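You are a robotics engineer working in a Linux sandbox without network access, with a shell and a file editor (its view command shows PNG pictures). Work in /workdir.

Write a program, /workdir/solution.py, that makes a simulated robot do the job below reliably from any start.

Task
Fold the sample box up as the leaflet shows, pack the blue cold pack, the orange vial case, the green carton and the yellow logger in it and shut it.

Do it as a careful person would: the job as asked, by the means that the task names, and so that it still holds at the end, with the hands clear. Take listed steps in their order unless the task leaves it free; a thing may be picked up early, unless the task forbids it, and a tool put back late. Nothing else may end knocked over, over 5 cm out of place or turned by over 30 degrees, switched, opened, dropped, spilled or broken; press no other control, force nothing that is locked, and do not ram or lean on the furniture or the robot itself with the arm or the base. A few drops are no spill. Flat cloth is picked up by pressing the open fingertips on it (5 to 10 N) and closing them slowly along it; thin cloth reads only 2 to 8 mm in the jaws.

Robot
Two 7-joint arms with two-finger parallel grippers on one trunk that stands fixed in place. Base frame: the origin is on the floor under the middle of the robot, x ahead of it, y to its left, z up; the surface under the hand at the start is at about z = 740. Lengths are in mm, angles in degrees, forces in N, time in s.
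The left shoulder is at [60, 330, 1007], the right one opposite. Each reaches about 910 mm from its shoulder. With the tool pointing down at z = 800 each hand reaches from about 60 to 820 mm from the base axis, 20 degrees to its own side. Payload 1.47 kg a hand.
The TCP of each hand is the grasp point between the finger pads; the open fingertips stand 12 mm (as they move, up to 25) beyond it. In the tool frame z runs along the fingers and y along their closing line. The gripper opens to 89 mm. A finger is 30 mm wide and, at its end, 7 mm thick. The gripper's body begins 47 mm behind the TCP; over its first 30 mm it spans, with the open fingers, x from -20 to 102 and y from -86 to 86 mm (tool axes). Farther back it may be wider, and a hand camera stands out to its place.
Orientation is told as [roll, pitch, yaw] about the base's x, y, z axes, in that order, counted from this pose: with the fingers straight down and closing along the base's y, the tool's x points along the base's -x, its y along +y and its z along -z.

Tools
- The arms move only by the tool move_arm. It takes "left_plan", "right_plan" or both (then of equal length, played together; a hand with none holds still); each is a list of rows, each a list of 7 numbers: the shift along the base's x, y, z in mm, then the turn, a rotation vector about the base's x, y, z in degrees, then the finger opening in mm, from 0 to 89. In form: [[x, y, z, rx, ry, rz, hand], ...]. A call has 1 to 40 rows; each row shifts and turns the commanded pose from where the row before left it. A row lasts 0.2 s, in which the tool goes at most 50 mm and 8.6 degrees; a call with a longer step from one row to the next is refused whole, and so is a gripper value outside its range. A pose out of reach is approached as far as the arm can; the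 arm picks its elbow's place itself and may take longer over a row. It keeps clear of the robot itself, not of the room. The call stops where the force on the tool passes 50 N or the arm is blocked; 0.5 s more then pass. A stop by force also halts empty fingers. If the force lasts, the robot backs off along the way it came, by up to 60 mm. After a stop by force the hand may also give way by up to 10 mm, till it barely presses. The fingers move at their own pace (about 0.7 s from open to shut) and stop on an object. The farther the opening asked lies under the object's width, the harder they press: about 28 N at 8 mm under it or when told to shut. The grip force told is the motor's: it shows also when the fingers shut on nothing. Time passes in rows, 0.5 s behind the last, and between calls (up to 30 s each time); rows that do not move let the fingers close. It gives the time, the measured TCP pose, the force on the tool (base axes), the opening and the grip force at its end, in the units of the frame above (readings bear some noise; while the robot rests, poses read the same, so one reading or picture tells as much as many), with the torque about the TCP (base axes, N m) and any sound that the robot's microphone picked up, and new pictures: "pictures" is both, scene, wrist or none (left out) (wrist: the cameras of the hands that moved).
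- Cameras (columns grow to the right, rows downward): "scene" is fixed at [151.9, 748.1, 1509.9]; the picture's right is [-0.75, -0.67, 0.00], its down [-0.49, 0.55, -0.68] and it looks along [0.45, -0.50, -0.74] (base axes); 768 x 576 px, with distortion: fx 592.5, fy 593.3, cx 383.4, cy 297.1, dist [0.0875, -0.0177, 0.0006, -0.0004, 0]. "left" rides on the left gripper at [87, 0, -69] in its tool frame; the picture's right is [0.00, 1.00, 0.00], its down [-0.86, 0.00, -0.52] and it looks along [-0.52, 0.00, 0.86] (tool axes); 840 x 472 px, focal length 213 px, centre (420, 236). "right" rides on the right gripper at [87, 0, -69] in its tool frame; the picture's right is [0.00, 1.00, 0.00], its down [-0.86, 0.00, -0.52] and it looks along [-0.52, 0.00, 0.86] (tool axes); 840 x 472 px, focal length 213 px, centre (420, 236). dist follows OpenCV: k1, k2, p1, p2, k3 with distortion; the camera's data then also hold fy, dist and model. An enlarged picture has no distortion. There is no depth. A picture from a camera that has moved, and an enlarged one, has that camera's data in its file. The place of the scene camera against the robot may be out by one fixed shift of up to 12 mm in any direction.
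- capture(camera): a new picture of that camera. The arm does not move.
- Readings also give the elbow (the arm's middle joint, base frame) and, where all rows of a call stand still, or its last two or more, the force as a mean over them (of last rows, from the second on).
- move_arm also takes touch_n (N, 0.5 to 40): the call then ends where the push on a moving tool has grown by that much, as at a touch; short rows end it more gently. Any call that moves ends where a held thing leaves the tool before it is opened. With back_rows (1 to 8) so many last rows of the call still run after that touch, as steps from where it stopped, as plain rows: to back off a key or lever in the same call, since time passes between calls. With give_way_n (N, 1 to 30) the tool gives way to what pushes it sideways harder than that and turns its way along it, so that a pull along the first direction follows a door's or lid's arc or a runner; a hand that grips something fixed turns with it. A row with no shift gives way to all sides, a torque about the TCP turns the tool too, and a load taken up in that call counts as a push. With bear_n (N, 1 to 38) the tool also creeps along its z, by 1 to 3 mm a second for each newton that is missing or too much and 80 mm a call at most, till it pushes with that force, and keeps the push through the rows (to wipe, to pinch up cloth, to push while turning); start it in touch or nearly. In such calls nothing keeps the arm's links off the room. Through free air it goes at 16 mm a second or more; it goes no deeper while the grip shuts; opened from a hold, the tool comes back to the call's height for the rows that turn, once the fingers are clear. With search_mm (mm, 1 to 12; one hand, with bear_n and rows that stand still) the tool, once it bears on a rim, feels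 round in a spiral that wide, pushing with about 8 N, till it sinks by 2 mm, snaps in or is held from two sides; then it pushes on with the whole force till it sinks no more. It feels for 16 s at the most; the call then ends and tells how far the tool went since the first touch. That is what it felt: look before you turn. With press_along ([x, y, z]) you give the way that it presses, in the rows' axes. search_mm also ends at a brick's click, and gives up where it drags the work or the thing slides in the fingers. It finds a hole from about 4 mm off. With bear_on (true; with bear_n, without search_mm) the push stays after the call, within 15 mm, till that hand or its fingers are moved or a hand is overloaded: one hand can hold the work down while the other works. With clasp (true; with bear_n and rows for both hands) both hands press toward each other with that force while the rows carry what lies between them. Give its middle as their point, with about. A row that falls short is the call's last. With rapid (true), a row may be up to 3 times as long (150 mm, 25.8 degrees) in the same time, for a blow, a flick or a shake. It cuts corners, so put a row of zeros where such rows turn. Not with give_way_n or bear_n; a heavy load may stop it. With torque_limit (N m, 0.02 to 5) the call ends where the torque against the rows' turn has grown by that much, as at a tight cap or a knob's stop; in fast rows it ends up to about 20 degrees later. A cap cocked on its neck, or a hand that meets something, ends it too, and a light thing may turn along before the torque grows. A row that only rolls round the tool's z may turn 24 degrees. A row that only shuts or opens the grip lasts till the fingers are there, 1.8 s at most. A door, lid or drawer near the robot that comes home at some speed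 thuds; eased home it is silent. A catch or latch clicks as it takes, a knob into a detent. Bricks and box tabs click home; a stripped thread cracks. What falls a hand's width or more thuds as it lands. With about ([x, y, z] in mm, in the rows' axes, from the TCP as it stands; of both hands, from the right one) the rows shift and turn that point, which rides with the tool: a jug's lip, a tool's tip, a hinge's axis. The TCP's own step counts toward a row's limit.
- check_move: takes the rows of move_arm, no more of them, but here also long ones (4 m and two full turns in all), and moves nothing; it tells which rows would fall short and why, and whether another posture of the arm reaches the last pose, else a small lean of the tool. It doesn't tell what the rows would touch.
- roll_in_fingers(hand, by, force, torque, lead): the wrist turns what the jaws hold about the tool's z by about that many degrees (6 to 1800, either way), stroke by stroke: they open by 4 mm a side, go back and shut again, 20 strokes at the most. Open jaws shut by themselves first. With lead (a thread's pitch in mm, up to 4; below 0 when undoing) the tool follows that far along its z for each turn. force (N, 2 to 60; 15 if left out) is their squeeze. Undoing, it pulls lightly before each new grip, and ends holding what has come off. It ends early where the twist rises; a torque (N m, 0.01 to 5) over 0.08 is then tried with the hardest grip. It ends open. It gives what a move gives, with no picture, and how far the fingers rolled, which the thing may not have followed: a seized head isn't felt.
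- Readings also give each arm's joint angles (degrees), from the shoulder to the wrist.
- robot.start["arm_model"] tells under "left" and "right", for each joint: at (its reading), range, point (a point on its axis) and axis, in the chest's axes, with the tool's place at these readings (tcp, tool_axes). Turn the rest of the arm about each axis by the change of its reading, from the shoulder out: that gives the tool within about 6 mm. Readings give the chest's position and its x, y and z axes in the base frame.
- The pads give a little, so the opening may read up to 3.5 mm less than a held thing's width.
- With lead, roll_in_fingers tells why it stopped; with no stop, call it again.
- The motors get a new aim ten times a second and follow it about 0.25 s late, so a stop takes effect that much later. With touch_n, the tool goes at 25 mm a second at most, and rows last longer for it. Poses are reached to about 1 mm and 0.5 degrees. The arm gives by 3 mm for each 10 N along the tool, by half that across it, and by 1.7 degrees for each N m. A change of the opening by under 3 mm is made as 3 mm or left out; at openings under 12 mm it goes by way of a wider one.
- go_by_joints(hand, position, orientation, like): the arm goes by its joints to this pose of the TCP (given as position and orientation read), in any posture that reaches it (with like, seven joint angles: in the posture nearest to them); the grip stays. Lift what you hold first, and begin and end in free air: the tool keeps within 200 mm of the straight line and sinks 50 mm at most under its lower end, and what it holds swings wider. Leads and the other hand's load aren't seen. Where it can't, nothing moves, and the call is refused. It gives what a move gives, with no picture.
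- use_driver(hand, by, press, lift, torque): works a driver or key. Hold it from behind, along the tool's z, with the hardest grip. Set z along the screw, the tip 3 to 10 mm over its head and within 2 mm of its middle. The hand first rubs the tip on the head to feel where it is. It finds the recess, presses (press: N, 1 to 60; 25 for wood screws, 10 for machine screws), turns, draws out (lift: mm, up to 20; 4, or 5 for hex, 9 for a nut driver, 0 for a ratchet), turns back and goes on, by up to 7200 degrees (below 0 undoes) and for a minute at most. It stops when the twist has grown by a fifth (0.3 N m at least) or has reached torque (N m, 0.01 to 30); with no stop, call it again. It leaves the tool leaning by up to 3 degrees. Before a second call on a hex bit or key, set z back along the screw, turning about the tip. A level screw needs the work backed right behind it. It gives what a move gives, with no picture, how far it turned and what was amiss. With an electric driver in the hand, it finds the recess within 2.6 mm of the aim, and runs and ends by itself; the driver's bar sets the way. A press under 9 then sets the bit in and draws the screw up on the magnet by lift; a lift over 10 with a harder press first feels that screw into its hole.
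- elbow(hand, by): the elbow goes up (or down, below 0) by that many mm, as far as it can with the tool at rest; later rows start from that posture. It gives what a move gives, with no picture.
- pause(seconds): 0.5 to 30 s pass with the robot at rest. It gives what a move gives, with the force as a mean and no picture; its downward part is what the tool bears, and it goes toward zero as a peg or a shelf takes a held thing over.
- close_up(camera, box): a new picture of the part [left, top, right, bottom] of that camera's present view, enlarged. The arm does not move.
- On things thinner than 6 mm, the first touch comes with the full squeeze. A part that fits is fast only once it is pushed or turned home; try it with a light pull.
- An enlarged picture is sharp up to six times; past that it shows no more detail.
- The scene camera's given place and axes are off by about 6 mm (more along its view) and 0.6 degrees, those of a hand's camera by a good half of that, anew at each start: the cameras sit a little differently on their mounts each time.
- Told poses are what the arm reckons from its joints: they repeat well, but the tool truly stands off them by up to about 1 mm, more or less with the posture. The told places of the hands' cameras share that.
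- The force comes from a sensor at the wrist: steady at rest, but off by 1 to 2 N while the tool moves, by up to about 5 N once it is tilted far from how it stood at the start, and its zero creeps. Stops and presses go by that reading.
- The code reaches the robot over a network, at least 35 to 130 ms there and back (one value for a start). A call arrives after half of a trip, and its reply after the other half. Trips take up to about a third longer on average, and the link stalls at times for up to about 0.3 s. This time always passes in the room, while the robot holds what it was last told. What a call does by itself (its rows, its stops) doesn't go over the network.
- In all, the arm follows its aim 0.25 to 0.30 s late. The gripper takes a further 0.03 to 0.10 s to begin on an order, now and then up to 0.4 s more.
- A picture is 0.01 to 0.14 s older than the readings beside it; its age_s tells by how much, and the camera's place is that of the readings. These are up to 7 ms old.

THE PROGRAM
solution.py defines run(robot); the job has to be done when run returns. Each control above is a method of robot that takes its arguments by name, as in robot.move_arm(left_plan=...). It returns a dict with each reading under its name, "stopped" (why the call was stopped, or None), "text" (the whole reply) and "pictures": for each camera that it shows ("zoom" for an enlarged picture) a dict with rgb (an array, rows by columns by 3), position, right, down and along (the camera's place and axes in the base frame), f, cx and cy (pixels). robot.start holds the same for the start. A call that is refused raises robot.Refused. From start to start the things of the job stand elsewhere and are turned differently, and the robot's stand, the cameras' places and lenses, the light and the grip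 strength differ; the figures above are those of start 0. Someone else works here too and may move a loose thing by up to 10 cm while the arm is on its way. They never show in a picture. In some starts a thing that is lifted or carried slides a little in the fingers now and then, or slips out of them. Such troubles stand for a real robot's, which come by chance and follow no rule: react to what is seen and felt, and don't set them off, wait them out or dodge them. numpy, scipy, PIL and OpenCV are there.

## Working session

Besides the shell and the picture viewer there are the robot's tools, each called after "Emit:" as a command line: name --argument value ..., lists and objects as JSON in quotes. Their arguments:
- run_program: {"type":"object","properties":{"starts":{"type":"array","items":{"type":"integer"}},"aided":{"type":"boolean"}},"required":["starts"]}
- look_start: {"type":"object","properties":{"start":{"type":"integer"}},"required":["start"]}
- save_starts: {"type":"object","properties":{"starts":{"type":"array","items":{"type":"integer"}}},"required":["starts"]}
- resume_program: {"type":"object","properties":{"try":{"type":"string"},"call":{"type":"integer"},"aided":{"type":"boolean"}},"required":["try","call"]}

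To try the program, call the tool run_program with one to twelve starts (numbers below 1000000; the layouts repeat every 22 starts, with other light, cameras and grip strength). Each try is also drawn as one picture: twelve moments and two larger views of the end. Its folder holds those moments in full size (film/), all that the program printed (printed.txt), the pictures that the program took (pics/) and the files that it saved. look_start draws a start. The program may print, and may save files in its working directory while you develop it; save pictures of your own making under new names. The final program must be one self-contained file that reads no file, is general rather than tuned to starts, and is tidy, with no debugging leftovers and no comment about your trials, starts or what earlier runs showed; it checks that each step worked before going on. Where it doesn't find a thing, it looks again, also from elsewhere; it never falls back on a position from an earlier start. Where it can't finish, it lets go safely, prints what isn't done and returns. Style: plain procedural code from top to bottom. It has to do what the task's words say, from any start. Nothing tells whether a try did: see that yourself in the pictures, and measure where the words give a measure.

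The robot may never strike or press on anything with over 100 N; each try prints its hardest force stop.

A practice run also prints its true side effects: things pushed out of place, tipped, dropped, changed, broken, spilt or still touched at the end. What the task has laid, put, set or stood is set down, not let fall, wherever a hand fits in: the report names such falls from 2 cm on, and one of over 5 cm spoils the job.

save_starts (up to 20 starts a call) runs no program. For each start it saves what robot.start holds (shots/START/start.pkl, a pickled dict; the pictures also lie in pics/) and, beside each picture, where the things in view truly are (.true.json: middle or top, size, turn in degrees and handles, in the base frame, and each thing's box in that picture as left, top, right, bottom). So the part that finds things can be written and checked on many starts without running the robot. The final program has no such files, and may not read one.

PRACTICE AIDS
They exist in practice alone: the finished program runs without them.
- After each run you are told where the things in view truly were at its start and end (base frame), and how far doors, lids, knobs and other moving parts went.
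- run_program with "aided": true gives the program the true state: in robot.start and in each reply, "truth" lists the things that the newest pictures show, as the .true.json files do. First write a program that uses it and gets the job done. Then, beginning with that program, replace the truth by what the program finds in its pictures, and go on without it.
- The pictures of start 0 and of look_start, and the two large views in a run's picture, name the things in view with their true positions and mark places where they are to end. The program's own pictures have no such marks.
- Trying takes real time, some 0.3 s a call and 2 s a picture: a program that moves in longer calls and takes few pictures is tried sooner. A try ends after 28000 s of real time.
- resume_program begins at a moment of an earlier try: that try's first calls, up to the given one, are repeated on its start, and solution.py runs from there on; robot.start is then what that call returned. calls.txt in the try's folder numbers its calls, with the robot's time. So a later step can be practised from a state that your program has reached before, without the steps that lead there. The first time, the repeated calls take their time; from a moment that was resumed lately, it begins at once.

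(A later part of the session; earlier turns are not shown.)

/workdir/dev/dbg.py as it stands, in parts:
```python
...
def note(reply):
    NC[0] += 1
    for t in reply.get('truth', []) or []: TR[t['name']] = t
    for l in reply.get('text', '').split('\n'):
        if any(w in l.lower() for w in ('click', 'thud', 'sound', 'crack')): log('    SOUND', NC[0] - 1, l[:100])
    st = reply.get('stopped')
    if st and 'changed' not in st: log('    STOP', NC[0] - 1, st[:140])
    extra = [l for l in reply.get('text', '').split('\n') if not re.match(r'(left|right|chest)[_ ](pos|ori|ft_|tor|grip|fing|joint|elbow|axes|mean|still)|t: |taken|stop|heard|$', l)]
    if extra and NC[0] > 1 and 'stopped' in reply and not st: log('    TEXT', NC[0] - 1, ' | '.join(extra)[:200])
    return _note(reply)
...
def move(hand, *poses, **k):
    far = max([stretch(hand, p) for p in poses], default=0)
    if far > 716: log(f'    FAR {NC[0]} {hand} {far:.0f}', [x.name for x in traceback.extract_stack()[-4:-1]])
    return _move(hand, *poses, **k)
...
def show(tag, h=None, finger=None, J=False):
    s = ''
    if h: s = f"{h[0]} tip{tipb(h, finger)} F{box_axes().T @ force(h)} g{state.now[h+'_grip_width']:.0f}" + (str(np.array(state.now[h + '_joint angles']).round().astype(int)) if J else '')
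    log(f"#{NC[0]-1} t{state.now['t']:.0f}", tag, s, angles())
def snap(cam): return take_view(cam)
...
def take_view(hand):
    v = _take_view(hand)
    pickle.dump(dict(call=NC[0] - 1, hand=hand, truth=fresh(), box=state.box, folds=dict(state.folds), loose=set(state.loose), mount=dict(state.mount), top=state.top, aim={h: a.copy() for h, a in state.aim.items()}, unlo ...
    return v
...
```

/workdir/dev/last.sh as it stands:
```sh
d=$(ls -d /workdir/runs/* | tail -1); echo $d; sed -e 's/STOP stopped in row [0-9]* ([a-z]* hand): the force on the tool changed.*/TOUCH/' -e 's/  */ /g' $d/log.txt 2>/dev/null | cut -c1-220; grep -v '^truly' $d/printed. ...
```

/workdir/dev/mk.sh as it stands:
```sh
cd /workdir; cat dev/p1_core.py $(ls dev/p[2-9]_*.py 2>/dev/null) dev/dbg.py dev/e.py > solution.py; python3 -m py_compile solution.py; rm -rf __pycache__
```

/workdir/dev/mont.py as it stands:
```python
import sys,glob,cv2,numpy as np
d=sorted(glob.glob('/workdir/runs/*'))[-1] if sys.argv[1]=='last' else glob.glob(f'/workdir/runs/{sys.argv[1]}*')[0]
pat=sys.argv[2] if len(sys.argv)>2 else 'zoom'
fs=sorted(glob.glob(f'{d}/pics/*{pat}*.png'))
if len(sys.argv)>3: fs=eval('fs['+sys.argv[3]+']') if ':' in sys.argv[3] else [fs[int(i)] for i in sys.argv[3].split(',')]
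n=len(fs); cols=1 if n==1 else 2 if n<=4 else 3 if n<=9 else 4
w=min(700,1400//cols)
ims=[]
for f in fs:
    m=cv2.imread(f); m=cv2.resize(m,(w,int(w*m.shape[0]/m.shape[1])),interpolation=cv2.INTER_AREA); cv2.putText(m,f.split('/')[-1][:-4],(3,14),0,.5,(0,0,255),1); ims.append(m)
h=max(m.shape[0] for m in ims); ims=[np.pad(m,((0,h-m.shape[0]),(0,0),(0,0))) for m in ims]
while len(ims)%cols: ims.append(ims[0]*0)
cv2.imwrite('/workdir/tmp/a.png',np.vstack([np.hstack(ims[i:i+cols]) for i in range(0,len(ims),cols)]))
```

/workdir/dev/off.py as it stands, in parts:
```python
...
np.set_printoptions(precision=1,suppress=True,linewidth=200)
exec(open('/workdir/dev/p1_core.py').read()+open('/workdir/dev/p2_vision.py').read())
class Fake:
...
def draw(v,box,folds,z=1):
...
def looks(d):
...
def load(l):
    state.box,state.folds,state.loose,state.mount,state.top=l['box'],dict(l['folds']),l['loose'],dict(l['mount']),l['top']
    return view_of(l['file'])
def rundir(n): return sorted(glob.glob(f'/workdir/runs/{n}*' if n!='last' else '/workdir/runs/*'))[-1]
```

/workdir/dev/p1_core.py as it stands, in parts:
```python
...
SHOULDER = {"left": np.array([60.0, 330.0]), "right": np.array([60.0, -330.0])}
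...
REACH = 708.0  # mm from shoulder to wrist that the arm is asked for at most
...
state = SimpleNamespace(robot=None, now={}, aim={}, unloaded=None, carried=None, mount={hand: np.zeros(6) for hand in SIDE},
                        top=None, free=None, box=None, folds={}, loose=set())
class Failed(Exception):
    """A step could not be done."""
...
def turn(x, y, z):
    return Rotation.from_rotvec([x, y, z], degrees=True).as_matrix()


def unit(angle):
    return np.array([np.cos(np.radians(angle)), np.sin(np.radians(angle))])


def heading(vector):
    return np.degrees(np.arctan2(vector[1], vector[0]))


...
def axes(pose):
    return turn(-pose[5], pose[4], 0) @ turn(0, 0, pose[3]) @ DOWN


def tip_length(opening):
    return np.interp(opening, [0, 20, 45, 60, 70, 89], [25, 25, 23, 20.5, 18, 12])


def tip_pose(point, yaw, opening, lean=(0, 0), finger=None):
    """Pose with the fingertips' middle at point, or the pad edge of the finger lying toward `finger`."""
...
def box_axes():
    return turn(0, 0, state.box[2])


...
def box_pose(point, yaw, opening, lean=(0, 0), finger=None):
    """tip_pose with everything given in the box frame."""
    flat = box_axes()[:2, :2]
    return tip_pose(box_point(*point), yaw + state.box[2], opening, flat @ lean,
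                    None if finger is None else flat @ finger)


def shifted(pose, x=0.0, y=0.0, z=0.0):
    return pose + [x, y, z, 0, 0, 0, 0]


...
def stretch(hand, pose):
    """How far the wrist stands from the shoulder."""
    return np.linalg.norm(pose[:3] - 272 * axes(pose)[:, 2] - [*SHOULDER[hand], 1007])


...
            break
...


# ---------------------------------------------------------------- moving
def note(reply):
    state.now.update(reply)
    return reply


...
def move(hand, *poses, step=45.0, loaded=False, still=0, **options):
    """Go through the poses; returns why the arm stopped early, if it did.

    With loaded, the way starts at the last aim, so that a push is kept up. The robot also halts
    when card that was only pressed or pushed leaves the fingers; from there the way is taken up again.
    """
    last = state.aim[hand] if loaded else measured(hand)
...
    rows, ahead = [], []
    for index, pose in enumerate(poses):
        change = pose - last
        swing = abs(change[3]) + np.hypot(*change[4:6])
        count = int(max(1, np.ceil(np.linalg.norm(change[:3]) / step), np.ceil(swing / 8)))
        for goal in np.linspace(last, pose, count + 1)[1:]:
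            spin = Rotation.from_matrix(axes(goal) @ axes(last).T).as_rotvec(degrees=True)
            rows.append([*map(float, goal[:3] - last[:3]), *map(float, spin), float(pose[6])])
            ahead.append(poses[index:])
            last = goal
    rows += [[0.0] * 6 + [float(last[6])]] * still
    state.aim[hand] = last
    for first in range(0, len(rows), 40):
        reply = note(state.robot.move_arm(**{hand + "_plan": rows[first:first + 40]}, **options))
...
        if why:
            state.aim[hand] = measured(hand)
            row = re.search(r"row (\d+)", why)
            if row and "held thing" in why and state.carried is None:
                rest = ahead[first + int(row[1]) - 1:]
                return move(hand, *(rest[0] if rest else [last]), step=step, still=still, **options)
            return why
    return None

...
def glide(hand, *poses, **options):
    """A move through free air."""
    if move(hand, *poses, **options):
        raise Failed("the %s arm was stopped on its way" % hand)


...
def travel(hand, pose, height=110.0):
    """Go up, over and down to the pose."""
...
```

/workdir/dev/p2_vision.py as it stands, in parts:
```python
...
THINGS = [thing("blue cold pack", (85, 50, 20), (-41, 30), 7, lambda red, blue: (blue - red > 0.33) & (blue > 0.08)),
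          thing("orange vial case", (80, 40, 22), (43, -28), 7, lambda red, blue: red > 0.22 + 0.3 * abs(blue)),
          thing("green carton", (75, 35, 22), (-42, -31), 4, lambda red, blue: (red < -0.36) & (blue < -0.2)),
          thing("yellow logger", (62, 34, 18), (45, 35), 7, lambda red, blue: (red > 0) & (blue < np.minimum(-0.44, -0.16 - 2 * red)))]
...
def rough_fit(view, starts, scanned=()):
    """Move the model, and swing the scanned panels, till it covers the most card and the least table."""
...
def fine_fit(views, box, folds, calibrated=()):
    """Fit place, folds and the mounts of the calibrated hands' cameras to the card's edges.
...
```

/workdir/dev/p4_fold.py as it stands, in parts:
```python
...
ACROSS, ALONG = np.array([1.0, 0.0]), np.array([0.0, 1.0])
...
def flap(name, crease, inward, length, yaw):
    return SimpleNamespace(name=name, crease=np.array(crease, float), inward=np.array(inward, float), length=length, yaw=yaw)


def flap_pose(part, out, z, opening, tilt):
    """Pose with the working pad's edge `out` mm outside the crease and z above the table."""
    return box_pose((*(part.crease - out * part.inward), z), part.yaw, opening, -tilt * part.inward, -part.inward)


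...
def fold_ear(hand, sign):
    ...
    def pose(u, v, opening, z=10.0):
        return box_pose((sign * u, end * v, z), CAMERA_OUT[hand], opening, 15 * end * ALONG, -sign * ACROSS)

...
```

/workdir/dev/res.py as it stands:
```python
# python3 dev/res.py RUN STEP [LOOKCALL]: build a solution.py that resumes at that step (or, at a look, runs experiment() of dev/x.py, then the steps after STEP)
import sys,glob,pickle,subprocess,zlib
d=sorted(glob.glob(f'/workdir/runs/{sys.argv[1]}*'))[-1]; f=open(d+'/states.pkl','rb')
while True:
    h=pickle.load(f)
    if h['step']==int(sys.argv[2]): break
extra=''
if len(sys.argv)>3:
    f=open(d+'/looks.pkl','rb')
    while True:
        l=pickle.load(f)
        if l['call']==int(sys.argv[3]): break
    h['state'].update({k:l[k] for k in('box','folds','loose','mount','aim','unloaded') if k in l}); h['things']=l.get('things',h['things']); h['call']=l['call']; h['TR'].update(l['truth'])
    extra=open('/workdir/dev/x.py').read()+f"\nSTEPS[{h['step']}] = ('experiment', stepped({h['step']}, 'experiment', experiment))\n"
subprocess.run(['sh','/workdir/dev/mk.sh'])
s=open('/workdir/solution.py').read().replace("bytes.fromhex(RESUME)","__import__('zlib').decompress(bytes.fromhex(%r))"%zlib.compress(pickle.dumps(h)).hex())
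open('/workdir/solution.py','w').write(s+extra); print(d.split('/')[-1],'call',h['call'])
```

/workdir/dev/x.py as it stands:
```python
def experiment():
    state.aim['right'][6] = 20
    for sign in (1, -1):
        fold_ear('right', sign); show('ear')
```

```bash
cd /workdir && python3 - <<'E'
s=open('dev/p4_fold.py').read()
s=s.replace('''    lean = 15 * end * ALONG - (6 if sign > end else 0) * ACROSS
''','').replace("CAMERA_OUT[hand], opening, lean, -sign * ACROSS)","CAMERA_OUT[hand], opening, 15 * end * ALONG, -sign * ACROSS)")
open('dev/p4_fold.py','w').write(s)

s=open('dev/p1_core.py').read()
s=s.replace('''[*SHOULDER[hand], 1007])

''','''[*SHOULDER[hand], 1007])


def within_reach(hand, pose):
    """The pose, leant about its fingertips toward the shoulder if the arm is too short for it."""
    tip = pose[:3] + tip_length(pose[6]) * axes(pose)[:, 2]
    toward = unit(heading(SHOULDER[hand] - pose[:2]))
    for extra in range(30):
        leant = tip_pose(tip, pose[3], pose[6], pose[4:6] + extra * toward)
        if stretch(hand, leant) < REACH + 8:
            break
    return leant

''',1)
s=s.replace('''    rows, ahead = [], []
    for index, pose in enumerate(poses):
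''','''    poses = [within_reach(hand, pose) for pose in poses]
    rows, ahead = [], []
    for index, pose in enumerate(poses):
''')
s=s.replace('''        why = note(state.robot.move_arm(**{hand + "_plan": rows[first:first + 40]}, **options))["stopped"]
''','''        reply = note(state.robot.move_arm(**{hand + "_plan": rows[first:first + 40]}, **options))
        why = reply["stopped"] or ("out of reach" if "out of reach" in reply["text"] else None)
''')
open('dev/p1_core.py','w').write(s)

s=open('dev/dbg.py').read()
s=s.replace("joint|elbow|axes)|t: |taken|stopped|heard|$","joint|elbow|axes|mean|still)|t: |taken|stop|heard|$")
s=s.replace("if far > 712:","if far > 716:")
s=s.replace("mount=dict(state.mount), top=state.top)","mount=dict(state.mount), top=state.top, aim={h: a.copy() for h, a in state.aim.items()}, unloaded=state.unloaded, things=[(t.at, t.packed) for t in THINGS])")
open('dev/dbg.py','w').write(s)
s=open('dev/res.py').read()
s=s.replace("for k in('box','folds','loose','mount')})","for k in('box','folds','loose','mount','aim','unloaded') if k in l}); h['things']=l.get('things',h['things'])")
open('dev/res.py','w').write(s)
E
python3 dev/res.py 037 4
```

```text
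037_start2 call 73
```

Emit:
resume_program --try "037_start2" --call 73 --aided true

```text
start 2: the program ran to its end; ended at 363 s after 91 calls; force stops 0; side effects: none; picture: runs/043_start2/film.png
truly, at the start (base frame, mm): sample box middle [575.0, 99.0, 741.0], turned 14.0 degrees; blue cold pack middle [610.0, -240.0, 750.0], turned -127.0 degrees; sample box inside top [575.0, 101.0, 743.0], turned 14.0 degrees; orange vial case middle [466.0, -117.0, 751.0], turned 153.0 degrees; green carton middle [722.0, -162.0, 751.0], turned -172.0 degrees; yellow logger middle [777.0, -251.0, 749.0], turned -8.0 degrees; sample box left back ear middle [425.0, 173.0, 741.0], turned to 0.0 degrees (shut 90.0, open 0.0); sample box left side middle [451.0, 69.0, 741.0], turned to 0.0 degrees (shut 90.0, open 0.0); sample box back wall middle [550.0, 204.0, 741.0], turned to -0.0 degrees (shut 90.0, open 0.0); sample box left lid wing middle [410.0, 280.0, 741.0], turned to 0.0 degrees (shut 90.0, open 0.0); sample box lid middle [525.0, 304.0, 741.0], turned to -0.0 degrees (shut 90.0, open 0.0); sample box left front ear middle [477.0, -36.0, 741.0], turned to -0.0 degrees (shut 90.0, open 0.0); sample box front wall middle [601.0, -6.0, 741.0], turned to -0.0 degrees (shut 90.0, open 0.0); sample box wall top middle [609.0, -35.0, 741.0], turned to -0.0 degrees (shut 90.0, open 0.0); sample box right back ear middle [674.0, 234.0, 741.0], turned to 0.0 degrees (shut 90.0, open 0.0); sample box lid flap middle [501.0, 400.0, 741.0], turned to 0.0 degrees (shut 90.0, open 0.0)
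truly, at the end (base frame, mm): sample box middle [549.0, 228.0, 742.0], turned 1.0 degrees; blue cold pack middle [610.0, -240.0, 750.0], turned -127.0 degrees; sample box inside top [549.0, 229.0, 743.0], turned 1.0 degrees; orange vial case middle [466.0, -117.0, 751.0], turned 153.0 degrees; green carton middle [722.0, -162.0, 751.0], turned -172.0 degrees; yellow logger middle [736.0, -258.0, 749.0], turned -14.0 degrees; sample box left lid wing middle [429.0, 441.0, 742.0], turned to 0.0 degrees (shut 90.0, open 0.0); sample box inner wall middle [551.0, 126.0, 801.0], turned to 66.2 degrees (shut 90.0, open 0.0); sample box lid flap middle [546.0, 537.0, 742.0], turned to 0.0 degrees (shut 90.0, open 0.0); sample box lid middle [547.0, 439.0, 742.0], turned to -0.2 degrees (shut 90.0, open 0.0); sample box wall top middle [551.0, 106.0, 781.0], turned to 32.3 degrees (shut 90.0, open 0.0); sample box left front ear middle [476.0, 150.0, 770.0], turned to 92.4 degrees (shut 90.0, open 0.0); sample box right front ear middle [626.0, 150.0, 771.0], turned to 90.3 degrees (shut 90.0, open 0.0); sample box left back ear middle [474.0, 304.0, 770.0], turned to 91.9 degrees (shut 90.0, open 0.0); sample box front wall middle [551.0, 126.0, 760.0], turned to 43.1 degrees (shut 90.0, open 0.0); sample box left side middle [446.0, 226.0, 768.0], turned to 85.6 degrees (shut 90.0, open 0.0)
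truly, parts that move: sample box left back ear turns from 90 (shut) to 0 (open) degrees: 0 at the start, -6.7 to 160.1 on the way, 91.9 at the end; sample box left side turns from 90 (shut) to 0 (open) degrees: 0 at the start, 0 to 89.2 on the way, 85.6 at the end; sample box back wall turns from 90 (shut) to 0 (open) degrees: -0 at the start, -0 to 0.4 on the way, 0.1 at the end; sample box left lid wing turns from 90 (shut) to 0 (open) degrees: 0 at the start, 0 to 0 on the way, 0 at the end; sample box lid turns from 90 (shut) to 0 (open) degrees: -0 at the start, -0.2 to -0 on the way, -0.2 at the end; sample box left front ear turns from 90 (shut) to 0 (open) degrees: -0 at the start, -6.7 to 160.5 on the way, 92.4 at the end; sample box front wall turns from 90 (shut) to 0 (open) degrees: -0 at the start, -0 to 91.8 on the way, 43.1 at the end; sample box wall top turns from 90 (shut) to 0 (open) degrees: -0 at the start, -1.3 to 66.1 on the way, 32.3 at the end
Stopped: the box does not look as it should by now. Not done: fold the front wall over; fold the lid's wings and flap; raise the back wall; pack the things; shut the lid.
```

```bash
cd /workdir && sh dev/last.sh
```

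```text
/workdir/runs/043_start2
 look#76 l ok n146/166 a[0 0] err[0.5 1. 0.2] FbE1/-1 FfE-1/-1 FS76/82 NbE-3 NfE-6/-7 NS86/85
 look#82 l ok n196/215 a[0 0] err[-2.2 -0. 0.2] FfE-4/-1 FS85/83 NbE-5/-7 NfE-6/-7 NS76/85
 STOP 87 stopped in row 3 (right hand): the held thing left the tool; the commanded pose is now the measured one
 look#90 l ok n193/237 a[0 0] err[0.3 0.5 0.7] FfE-1/-1 FS86/83 NfE-9 NS86/85
#93 t233 hold l tip[ 2.9 58.8 5.6] F[-11.4 -0.2 34.5] g33 NbE92 NfE-7 NS85 FbE91 FfE-1 FS83
 FAR 94 right 734 ['approach', 'travel', 'glide']
 look#95 r ok n246/262 a[ 0 102] err[ 1.8 -0.8 0.5] FfE0/-1 FS75/83 NfE-8 NS86/85
 FAR 96 right 735 ['approach', 'travel', 'glide']
 FAR 97 right 732 ['fold_ears', 'fold_ear', 'glide']
 look#101 r ok n241/293 a[0 0] err[-0.2 -0. 0.2] FS86/83 NfE-3/-7 NS76/85
#105 t261 == 4 fold the ears in (70s) box[547.8 231. 0.2] NbE92 NfE92 NS84 FbE91 FfE90 FS83
 look#108 r ok n172/215 a[0 0] err[ 0.3 -0.3 0.4] FS83/83 NS88/84
 look#116 r ok n174/214 a[0 0] err[0. 0. 0.5] FS83/83 NS87/84
#121 t288 pry f r tip[ 0.8 -144.5 75.6] F[0.1 0.1 0.2] g89 f9 NbE92 NfE92 NS84 FbE91 FfE90 FS83
#122 t293 push_up f r tip[ -0.6 -65. 100.2] F[-0.1 -1.5 -0.1] g30 f86 inner6 NbE92 NfE92 NS84 FbE91 FfE90 FS83 top7
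 STOP 131 stopped in row 2 (right hand): the held thing left the tool; the commanded pose is now the measured one
#138 t328 roll_inner_wall f r tip[ 0.3 -77.6 73.3] F[ 0.1 -0.4 0. ] g30 f52 inner66 NbE92 NfE89 NS86 FbE91 FfE89 FS83 top32
 STOP 142 stopped in row 1 (right hand): the held thing left the tool; the commanded pose is now the measured one
 FAR 148 right 736 ['press_tabs_home', 'travel', 'glide']
 STOP 152 stopped in row 3 (left hand): the held thing left the tool; the commanded pose is now the measured one
 FAR 154 right 737 ['close_front', 'travel', 'glide']
 look#155 r BAD n190/203 a[ 0 5318] err[ 0.5 0.3 -0.2] 
 look#155 r BAD n190/203 a[ 0 5318] err[ 0.5 0.3 -0.2] 
 look#155 r BAD n190/203 a[ 0 5318] err[ 0.5 0.3 -0.2] 
 FAR 156 right 724 ['close_front', 'look_at_box', 'glide']
 look#157 r BAD n178/252 a[ 0 5281] err[6.6 1.4 1.3] 
 look#157 r BAD n178/252 a[ 0 5281] err[6.6 1.4 1.3] 
 look#157 r BAD n178/252 a[ 0 5281] err[6.6 1.4 1.3] 
 FAR 158 right 729 ['close_front', 'look_at_box', 'glide']
 look#159 r BAD n195/268 a[ 0 4874] err[6.7 0.9 1.3] 
 look#159 r BAD n195/268 a[ 0 4874] err[6.7 0.9 1.3] 
 look#159 r BAD n195/268 a[ 0 4874] err[6.7 0.9 1.3] 
 FAR 160 right 731 ['close_front', 'look_at_box', 'glide']
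FAILED look_at_box:458 < close_front:929 the box does not look as it should by now
Stopped: the box does not look as it should by now. Not done: fold the front wall over; fold the lid's wings and flap; raise the back wall; pack the things; shut the lid.
```

```bash
cd /workdir && grep -n "def " dev/old_steps.py; sed -n '/def roll/,/^def [a-z_]*(/p;/def close_front/,/^def [a-z_]*(/p;/def front/,/^def [a-z_]*(/p' dev/old_steps.py; sed -n 121,140p runs/043_start2/calls.txt | tr '\n' ';'
```

```text
10:def hold(hand, v, lean=25, opening=50):
19:def brace(hand, push):
25:def flap(name, crease, inward, length, yaw, neck=0.0):
31:def flap_pose(part, out, z, opening, tilt):
36:def flap_contact(part, angle):
47:def pry(hand, part):
80:def fold_over(hand, part, angle, seconds, press=0.0):
93:def raise_side(sign):
101:def carry_box(hand, *places):
114:def fold_ear(hand, sign, gap=20.0, seconds=3):
121:    def pose(u, v, opening, z=14.0):
138:def raise_front_wall():
144:def roll_inner_wall():
149:    def leading(crease, angle, radius):
def roll_inner_wall():
    """The leading finger rolls the inner wall over the ears, the other backs the front wall; both press the tabs home."""
    part = flap("front wall", (0, -81.5), ALONG, 109.5, -180)
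    outline = np.array([[0, 0], [7, 0], [13, 11]]) @ turn(0, 0, 25)[:2, :2].T

    def leading(crease, angle, radius):
        along, normal = unit(180 - angle), unit(270 - angle)
        v, z = crease + radius * along + (1.5 + np.max(-outline @ normal)) * normal
        return box_pose((0, v, z), -180, 55, -25 * ALONG, ALONG)

    rising = [leading(np.array([-81.5, 1.5]), angle, 92) for angle in np.linspace(35, 90, 8)]
    curling = [leading(np.array([-80.0, 54.5]), angle, 39) for angle in np.linspace(100, 180, 9)]
    behind = shifted(rising[0], *(box_axes() @ [0, -25, 0]))
    travel("right", behind, height=150)
    move("right", *rising)
    snap('right'); show('risen', 'right', ALONG)
    for k in (0, 3, 6):
        move("right", *curling[k:k + 3], loaded=True)
        show('curl', 'right', ALONG)
    zoom((0, -80, 30), 100)
    for z, opening, tilt in ((36, 45, 25), (33, 41, 12), (31, 36, 0), (23, 30, 0), (22, 22, 0), (22, 14, 0), (22, 0, 0)):
        move("right", flap_pose(part, 1.0 if opening else -3.5, z, opening, tilt), loaded=True, step=4)
        show('roll', 'right', -ALONG)
    zoom((0, -80, 30), 100)

121 288.2 s move_arm;122 292.8 s move_arm;123 303.4 s pause;124 305.2 s move_arm;125 307.1 s move_arm;126 311.1 s move_arm;127 312.1 s move_arm;128 313.1 s move_arm;129 314.1 s move_arm;130 315.9 s move_arm;131 317.4 s move_arm;132 318.4 s move_arm;133 319.9 s move_arm;134 321.2 s move_arm;135 322.6 s move_arm;136 324.0 s move_arm;137 325.9 s move_arm;138 327.6 s move_arm;139 329.0 s move_arm;140 330.6 s move_arm;
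```

View /workdir/runs/043_start2/film.png

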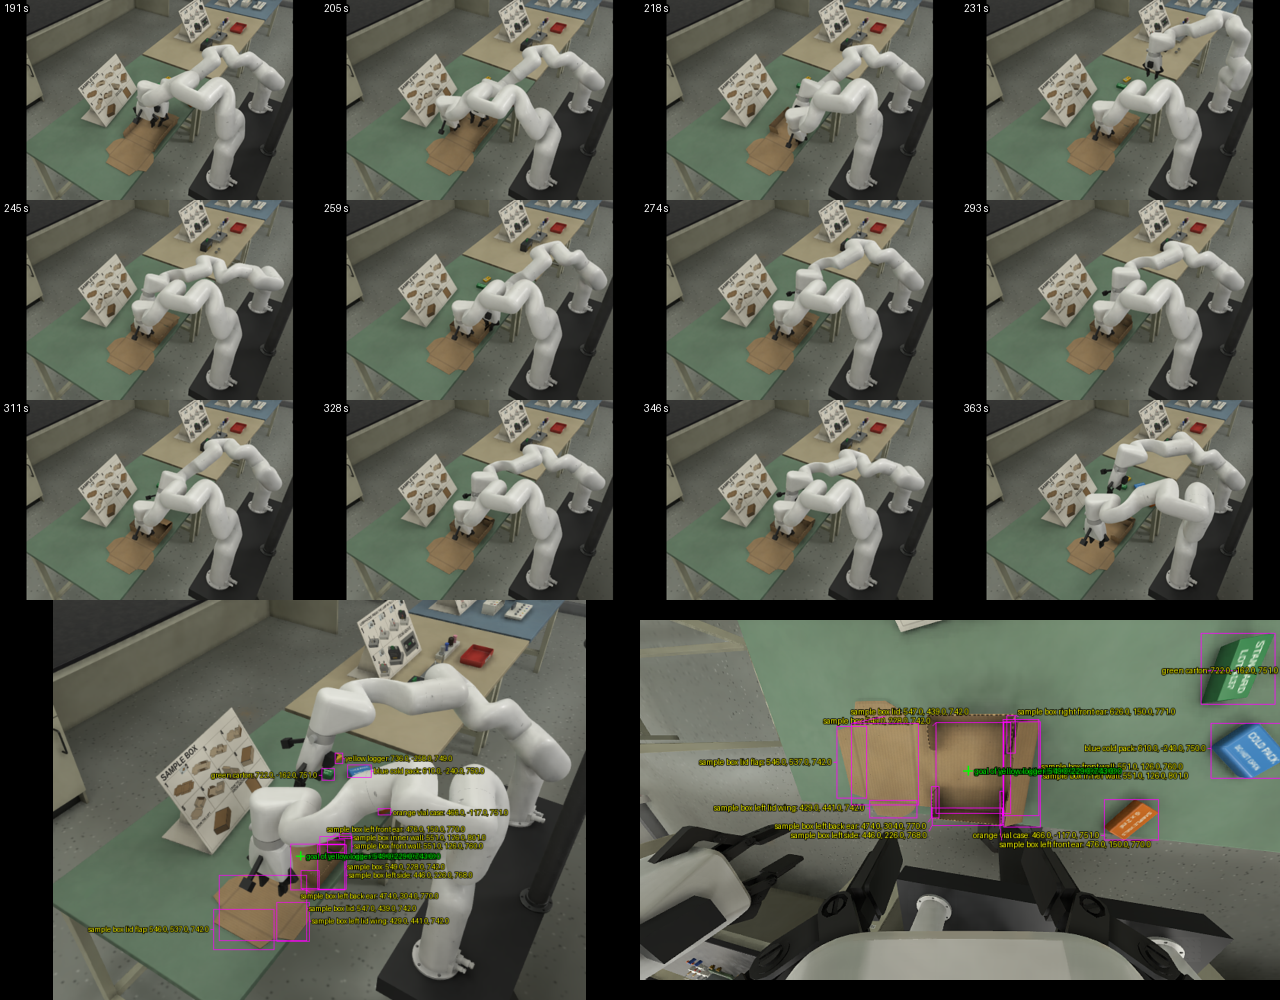

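```bash
cd /workdir && cat > dev/x.py <<'E'
def experiment():
    state.aim['right'][6] = 60
    part = flap("front wall", (0, -81.5), ALONG, 111, -180)
    outline = np.array([[0, 0], [7, 0], [13, 11]]) @ turn(0, 0, 25)[:2, :2].T
    def leading(crease, angle, radius):
        along, normal = unit(180 - angle), unit(270 - angle)
        v, z = crease + radius * along + (1.5 + np.max(-outline @ normal)) * normal
        return box_pose((0, v, z), -180, 55, -25 * ALONG, ALONG)
    rising = [leading(np.array([-81.5, 1.5]), angle, 92) for angle in np.linspace(35, 90, 8)]
    curling = [leading(np.array([-80.0, 54.5]), angle, 39) for angle in np.linspace(100, 180, 9)]
    travel("right", shifted(rising[0], *(box_axes() @ [0, -25, 0])), height=150)
    glide("right", *rising); snap('right'); show('risen', 'right', ALONG)
    for k in (0, 3, 6):
        move("right", *curling[k:k + 3], loaded=True); snap('right'); show('curl', 'right', ALONG)
    for z, opening, tilt in ((36, 45, 25), (33, 41, 12), (31, 36, 0), (23, 30, 0), (18, 29, 0), (12, 26, 0)):
        move("right", flap_pose(part, 1.0, z, opening, tilt), loaded=True, step=4); snap('right'); show('roll', 'right', ALONG)
    raise Failed('end')
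E
python3 dev/res.py 043 5 116; grep -h -A14 risen runs/02[3-5]*/log.txt | cut -c1-170 | tail -32
```

```text
043_start2 call 116
#95 t218 risen r tip[  0.2 -90.8  92.6] F[-0.1 -1.3 -0.4] g54 fwall=88 inner=3 Lbear=92 Lfear=92 Lside=87 Rbear=91 Rfear=91 Rside=86 wall top=5 box(510,174,0 y0 t0) 
#96 t220 curl r tip[  0.1 -66.9  91.5] F[-0.1 -2.8  1.3] g55 fwall=90 inner=11 Lbear=92 Lfear=92 Lside=87 Rbear=91 Rfear=91 Rside=86 wall top=15 box(510,174,0 y0 t0) 
#97 t221 curl r tip[  1.3 -45.9  81.6] F[ 0.  -1.4  5.1] g56 fwall=90 inner=13 Lbear=92 Lfear=92 Lside=87 Rbear=91 Rfear=91 Rside=86 wall top=33 box(510,174,0 y0 t0) 
#98 t222 curl r tip[  1.4 -38.9  61.5] F[ 0.4 -0.6  4.9] g56 fwall=91 inner=13 Lbear=92 Lfear=94 Lside=87 Rbear=91 Rfear=94 Rside=87 wall top=68 box(510,174,0 y0 t0) 
#100 t224 roll r tip[  1.3 -83.8  39.6] F[ 0.  -3.7  4.5] g46 fwall=91 inner=11 Lbear=92 Lfear=95 Lside=87 Rbear=91 Rfear=95 Rside=87 wall top=74 box(510,174,0 y0 t0) 
#101 t225 roll r tip[  2.  -83.8  38.4] F[-0.9 -4.6  7.9] g43 fwall=91 inner=26 Lbear=92 Lfear=95 Lside=88 Rbear=91 Rfear=95 Rside=88 wall top=81 box(510,174,0 y0 t0) 
#102 t226 roll r tip[  1.9 -83.6  38.1] F[-2.  -6.6 12. ] g36 fwall=91 inner=33 Lbear=92 Lfear=93 Lside=90 Rbear=91 Rfear=93 Rside=90 wall top=92 box(510,174,0 y0 t0) 
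#103 t228 roll r tip[  1.7 -82.8  27.8] F[ 0.7 -1.9  5.7] g32 fwall=90 inner=43 Lbear=92 Lfear=92 Lside=90 Rbear=91 Rfear=92 Rside=90 wall top=96 box(510,174,0 y0 t0) 
#104 t229 roll r tip[  1.7 -83.1  26.5] F[ 1.  -1.   5.3] g24 fwall=90 inner=53 Lbear=92 Lfear=92 Lside=90 Rbear=91 Rfear=92 Rside=90 wall top=98 box(510,174,0 y0 t0) 
#105 t231 roll r tip[  1.7 -83.7  25.7] F[-0.3 -1.6  5.7] g20 fwall=89 inner=63 Lbear=92 Lfear=90 Lside=90 Rbear=91 Rfear=90 Rside=90 wall top=96 box(510,174,0 y0 t0) 
#106 t232 roll r tip[  1.7 -83.8  25.7] F[0.7 1.1 4.1] g19 fwall=89 inner=64 Lbear=92 Lfear=90 Lside=90 Rbear=91 Rfear=90 Rside=90 wall top=96 box(510,174,0 y0 t0) 
#110 t235 rolled  fwall=52 inner=34 Lbear=92 Lfear=90 Lside=90 Rbear=91 Rfear=89 Rside=88 wall top=55 box(510,174,0 y0 t0) 
```

Emit:
resume_program --try "043_start2" --call 124 --aided true

```text
start 2: the program ran to its end; ended at 332 s after 26 calls; force stops 0; side effects: none; picture: runs/044_start2/film.png
truly, at the start (base frame, mm): sample box middle [575.0, 99.0, 741.0], turned 14.0 degrees; blue cold pack middle [610.0, -240.0, 750.0], turned -127.0 degrees; sample box inside top [575.0, 101.0, 743.0], turned 14.0 degrees; orange vial case middle [466.0, -117.0, 751.0], turned 153.0 degrees; green carton middle [722.0, -162.0, 751.0], turned -172.0 degrees; yellow logger middle [777.0, -251.0, 749.0], turned -8.0 degrees; sample box left back ear middle [425.0, 173.0, 741.0], turned to 0.0 degrees (shut 90.0, open 0.0); sample box left side middle [451.0, 69.0, 741.0], turned to 0.0 degrees (shut 90.0, open 0.0); sample box back wall middle [550.0, 204.0, 741.0], turned to -0.0 degrees (shut 90.0, open 0.0); sample box left lid wing middle [410.0, 280.0, 741.0], turned to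 0.0 degrees (shut 90.0, open 0.0); sample box lid middle [525.0, 304.0, 741.0], turned to -0.0 degrees (shut 90.0, open 0.0); sample box left front ear middle [477.0, -36.0, 741.0], turned to -0.0 degrees (shut 90.0, open 0.0); sample box front wall middle [601.0, -6.0, 741.0], turned to -0.0 degrees (shut 90.0, open 0.0); sample box wall top middle [609.0, -35.0, 741.0], turned to -0.0 degrees (shut 90.0, open 0.0); sample box right back ear middle [674.0, 234.0, 741.0], turned to 0.0 degrees (shut 90.0, open 0.0); sample box lid flap middle [501.0, 400.0, 741.0], turned to 0.0 degrees (shut 90.0, open 0.0)
truly, at the end (base frame, mm): sample box middle [549.0, 275.0, 742.0], turned 0.0 degrees; blue cold pack middle [610.0, -240.0, 750.0], turned -127.0 degrees; sample box inside top [549.0, 276.0, 743.0], turned 0.0 degrees; orange vial case middle [466.0, -117.0, 751.0], turned 153.0 degrees; green carton middle [722.0, -162.0, 751.0], turned -172.0 degrees; sample box inner wall middle [549.0, 169.0, 821.0], turned to 1.5 degrees (shut 90.0, open 0.0); sample box wall top middle [549.0, 167.0, 791.0], turned to 30.7 degrees (shut 90.0, open 0.0); sample box front wall middle [549.0, 180.0, 765.0], turned to 60.7 degrees (shut 90.0, open 0.0); sample box left front ear middle [465.0, 198.0, 777.0], turned to 92.4 degrees (shut 90.0, open 0.0); sample box right front ear middle [634.0, 197.0, 777.0], turned to 90.3 degrees (shut 90.0, open 0.0); sample box left back ear middle [465.0, 352.0, 777.0], turned to 91.8 degrees (shut 90.0, open 0.0); sample box right back ear middle [634.0, 352.0, 777.0], turned to 91.0 degrees (shut 90.0, open 0.0); sample box left side middle [437.0, 275.0, 766.0], turned to 68.8 degrees (shut 90.0, open 0.0); sample box right side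 middle [661.0, 275.0, 766.0], turned to 66.6 degrees (shut 90.0, open 0.0); sample box back wall middle [548.0, 383.0, 741.0], turned to -0.0 degrees (shut 90.0, open 0.0); sample box lid middle [548.0, 486.0, 741.0], turned to 0.0 degrees (shut 90.0, open 0.0)
truly, parts that move: sample box left back ear turns from 90 (shut) to 0 (open) degrees: 0 at the start, -6.7 to 160.1 on the way, 91.8 at the end; sample box left side turns from 90 (shut) to 0 (open) degrees: 0 at the start, 0 to 87 on the way, 68.8 at the end; sample box back wall turns from 90 (shut) to 0 (open) degrees: -0 at the start, -0 to 0.1 on the way, -0 at the end; sample box left lid wing turns from 90 (shut) to 0 (open) degrees: 0 at the start, 0 to 0 on the way, 0 at the end; sample box lid turns from 90 (shut) to 0 (open) degrees: -0 at the start, -0.1 to -0 on the way, 0 at the end; sample box left front ear turns from 90 (shut) to 0 (open) degrees: -0 at the start, -6.7 to 160.5 on the way, 92.4 at the end; sample box front wall turns from 90 (shut) to 0 (open) degrees: -0 at the start, -0 to 105.8 on the way, 60.7 at the end; sample box wall top turns from 90 (shut) to 0 (open) degrees: -0 at the start, -1.3 to 56.2 on the way, 30.7 at the end
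Stopped: end. Not done: experiment; fold the lid's wings and flap; raise the back wall; pack the things; shut the lid.
```

```bash
cd /workdir && sh dev/last.sh; python3 dev/mont.py last right -9:
```

```text
/workdir/runs/044_start2
#119 t309 risen r tip[ -0.3 -90.1 92.4] F[-0.2 -0.8 -0.1] g55 f89 inner3 NbE92 NfE92 NS84 FbE91 FfE90 FS83 top4
#121 t311 curl r tip[ -0.1 -67.2 90.2] F[ 0.1 -2.3 0.3] g55 f92 inner12 NbE92 NfE107 NS84 FbE91 FfE102 FS83 top13
#123 t312 curl r tip[ 0.4 -45.5 80.1] F[ 0.1 -0.9 3.8] g56 f92 inner12 NbE92 NfE110 NS84 FbE91 FfE104 FS83 top32
#125 t314 curl r tip[ 1.1 -37.5 63.5] F[1. 0.5 5.8] g58 f92 inner11 NbE92 NfE105 NS84 FbE91 FfE101 FS82 top49
#127 t315 roll r tip[ 1.7 -43.7 58.3] F[-1. -6.8 4. ] g48 f92 inner10 NbE92 NfE116 NS84 FbE91 FfE108 FS82 top51
#129 t317 roll r tip[ 1.7 -42.6 46. ] F[-0.6 -4.9 6.5] g44 f98 inner6 NbE92 NfE130 NS74 FbE91 FfE143 FS77 top41
 STOP 130 stopped in row 2 (right hand): the held thing left the tool; the commanded pose is now the measured one
#132 t320 roll r tip[ 2. -44. 36.3] F[ 2.1 -1.6 8.1] g39 f102 inner8 NbE92 NfE142 NS70 FbE91 FfE142 FS70 top50
#134 t322 roll r tip[ 2.3 -47.9 34.5] F[-1.8 -3.2 15.6] g34 f105 inner8 NbE92 NfE149 NS68 FbE91 FfE149 FS68 top52
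#136 t323 roll r tip[ 2.9 -48.6 30.5] F[-1.5 -4.2 17.7] g34 f106 inner8 NbE92 NfE150 NS67 FbE91 FfE149 FS67 top56
#138 t324 roll r tip[ 2.9 -48.8 30.1] F[-3.8 -4.9 24.3] g34 f105 inner9 NbE92 NfE147 NS67 FbE91 FfE147 FS66 top56
FAILED experiment:1182 end
 FAR 142 right 724 ['run', 'run', 'let_go']
Stopped: end. Not done: experiment; fold the lid's wings and flap; raise the back wall; pack the things; shut the lid.
```

View /workdir/tmp/a.png

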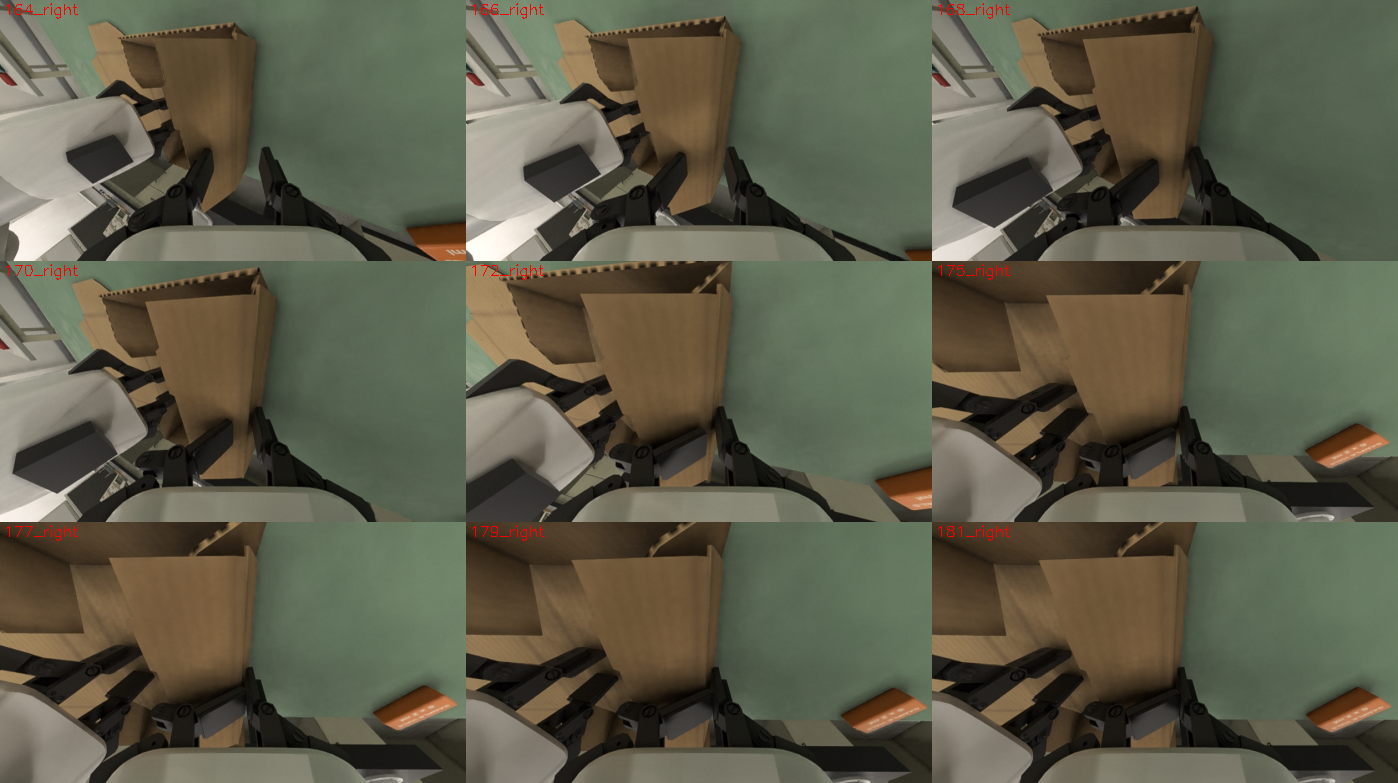

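```bash
cd /workdir && sed -n 80,100p dev/old_steps.py
cat > tmp/t.py <<'E'
exec(open('/workdir/dev/off.py').read())
L=looks(rundir('037')); out=[]
for c in (60,73):
    l=L[c]; v=load(l); T=l['truth']
    box=np.array([*T['sample box']['centre'][:2], 0.7]); 
    b,f,g=fine_fit([v],*rough_fit(v,[state.box],[]))
    print(c,b,T['sample box']['centre'],T['sample box']['yaw'],{n:round(f[n],1) for n in state.loose},{n[11:]:t['now'] for n,t in T.items() if abs(t.get('now',0))>1}, v.eye)
    im=draw(v,b,f,3); out.append(im[200:1150,500:2000])
cv2.imwrite('/workdir/tmp/a.png',out[1])
E
python3 tmp/t.py
```

```text
def fold_over(hand, part, angle, seconds, press=0.0):
    """Push a flap that stands off the table over to the angle and keep it there, so that the crease sets."""
    angles = np.linspace(10, angle, int(angle / 6))
    way = [flap_pose(part, *flap_contact(part, a), 60 if a < 70 else 30, 5) for a in angles]
    outside = part.neck + part.length + 8
    move(hand, flap_pose(part, outside, 30, 60, 5), flap_pose(part, outside, 1.5, 60, 5),
         *way, shifted(way[-1], z=-press), still=2)
    show('over', hand, -part.inward)
    wait(seconds)
    back = [pose for pose, a in zip(way, angles) if a >= 0.5 * angle][::-2]
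    move(hand, *back, shifted(back[-1], z=60), loaded=True)


def raise_side(sign):
    part = flap("side wall", (101.5 * sign, 25), -sign * ACROSS, 52.8, 270)
    pry("left", part)
    fold_over("left", part, 163, 10)
    look_at_box("left")
    show('side done', 'left')


60 [548.5 236.6   0.3] [549.0, 237.0, 741.0] 0.0 {'near front ear': np.float64(-7.6), 'near side': np.float64(85.1), 'near back ear': np.float64(-6.4)} {'left front ear': -6.7, 'left side': 85.0, 'left back ear': -6.7} [545.9 369.1 930.6]
73 [548.2 236.8   1. ] [548.0, 237.0, 741.0] 1.0 {'near front ear': np.float64(-8.2), 'near side': np.float64(84.7), 'near back ear': np.float64(-6.8), 'far side': np.float64(85.7), 'far front ear': np.float64(-1.3), 'far back ear': np.float64(-0.9)} {'left front ear': -6.7, 'right front ear': -1.2, 'left side': 85.0, 'right side': 82.4, 'right back ear': -1.2, 'left back ear': -6.7} [547.2 371.1 929.6]
```

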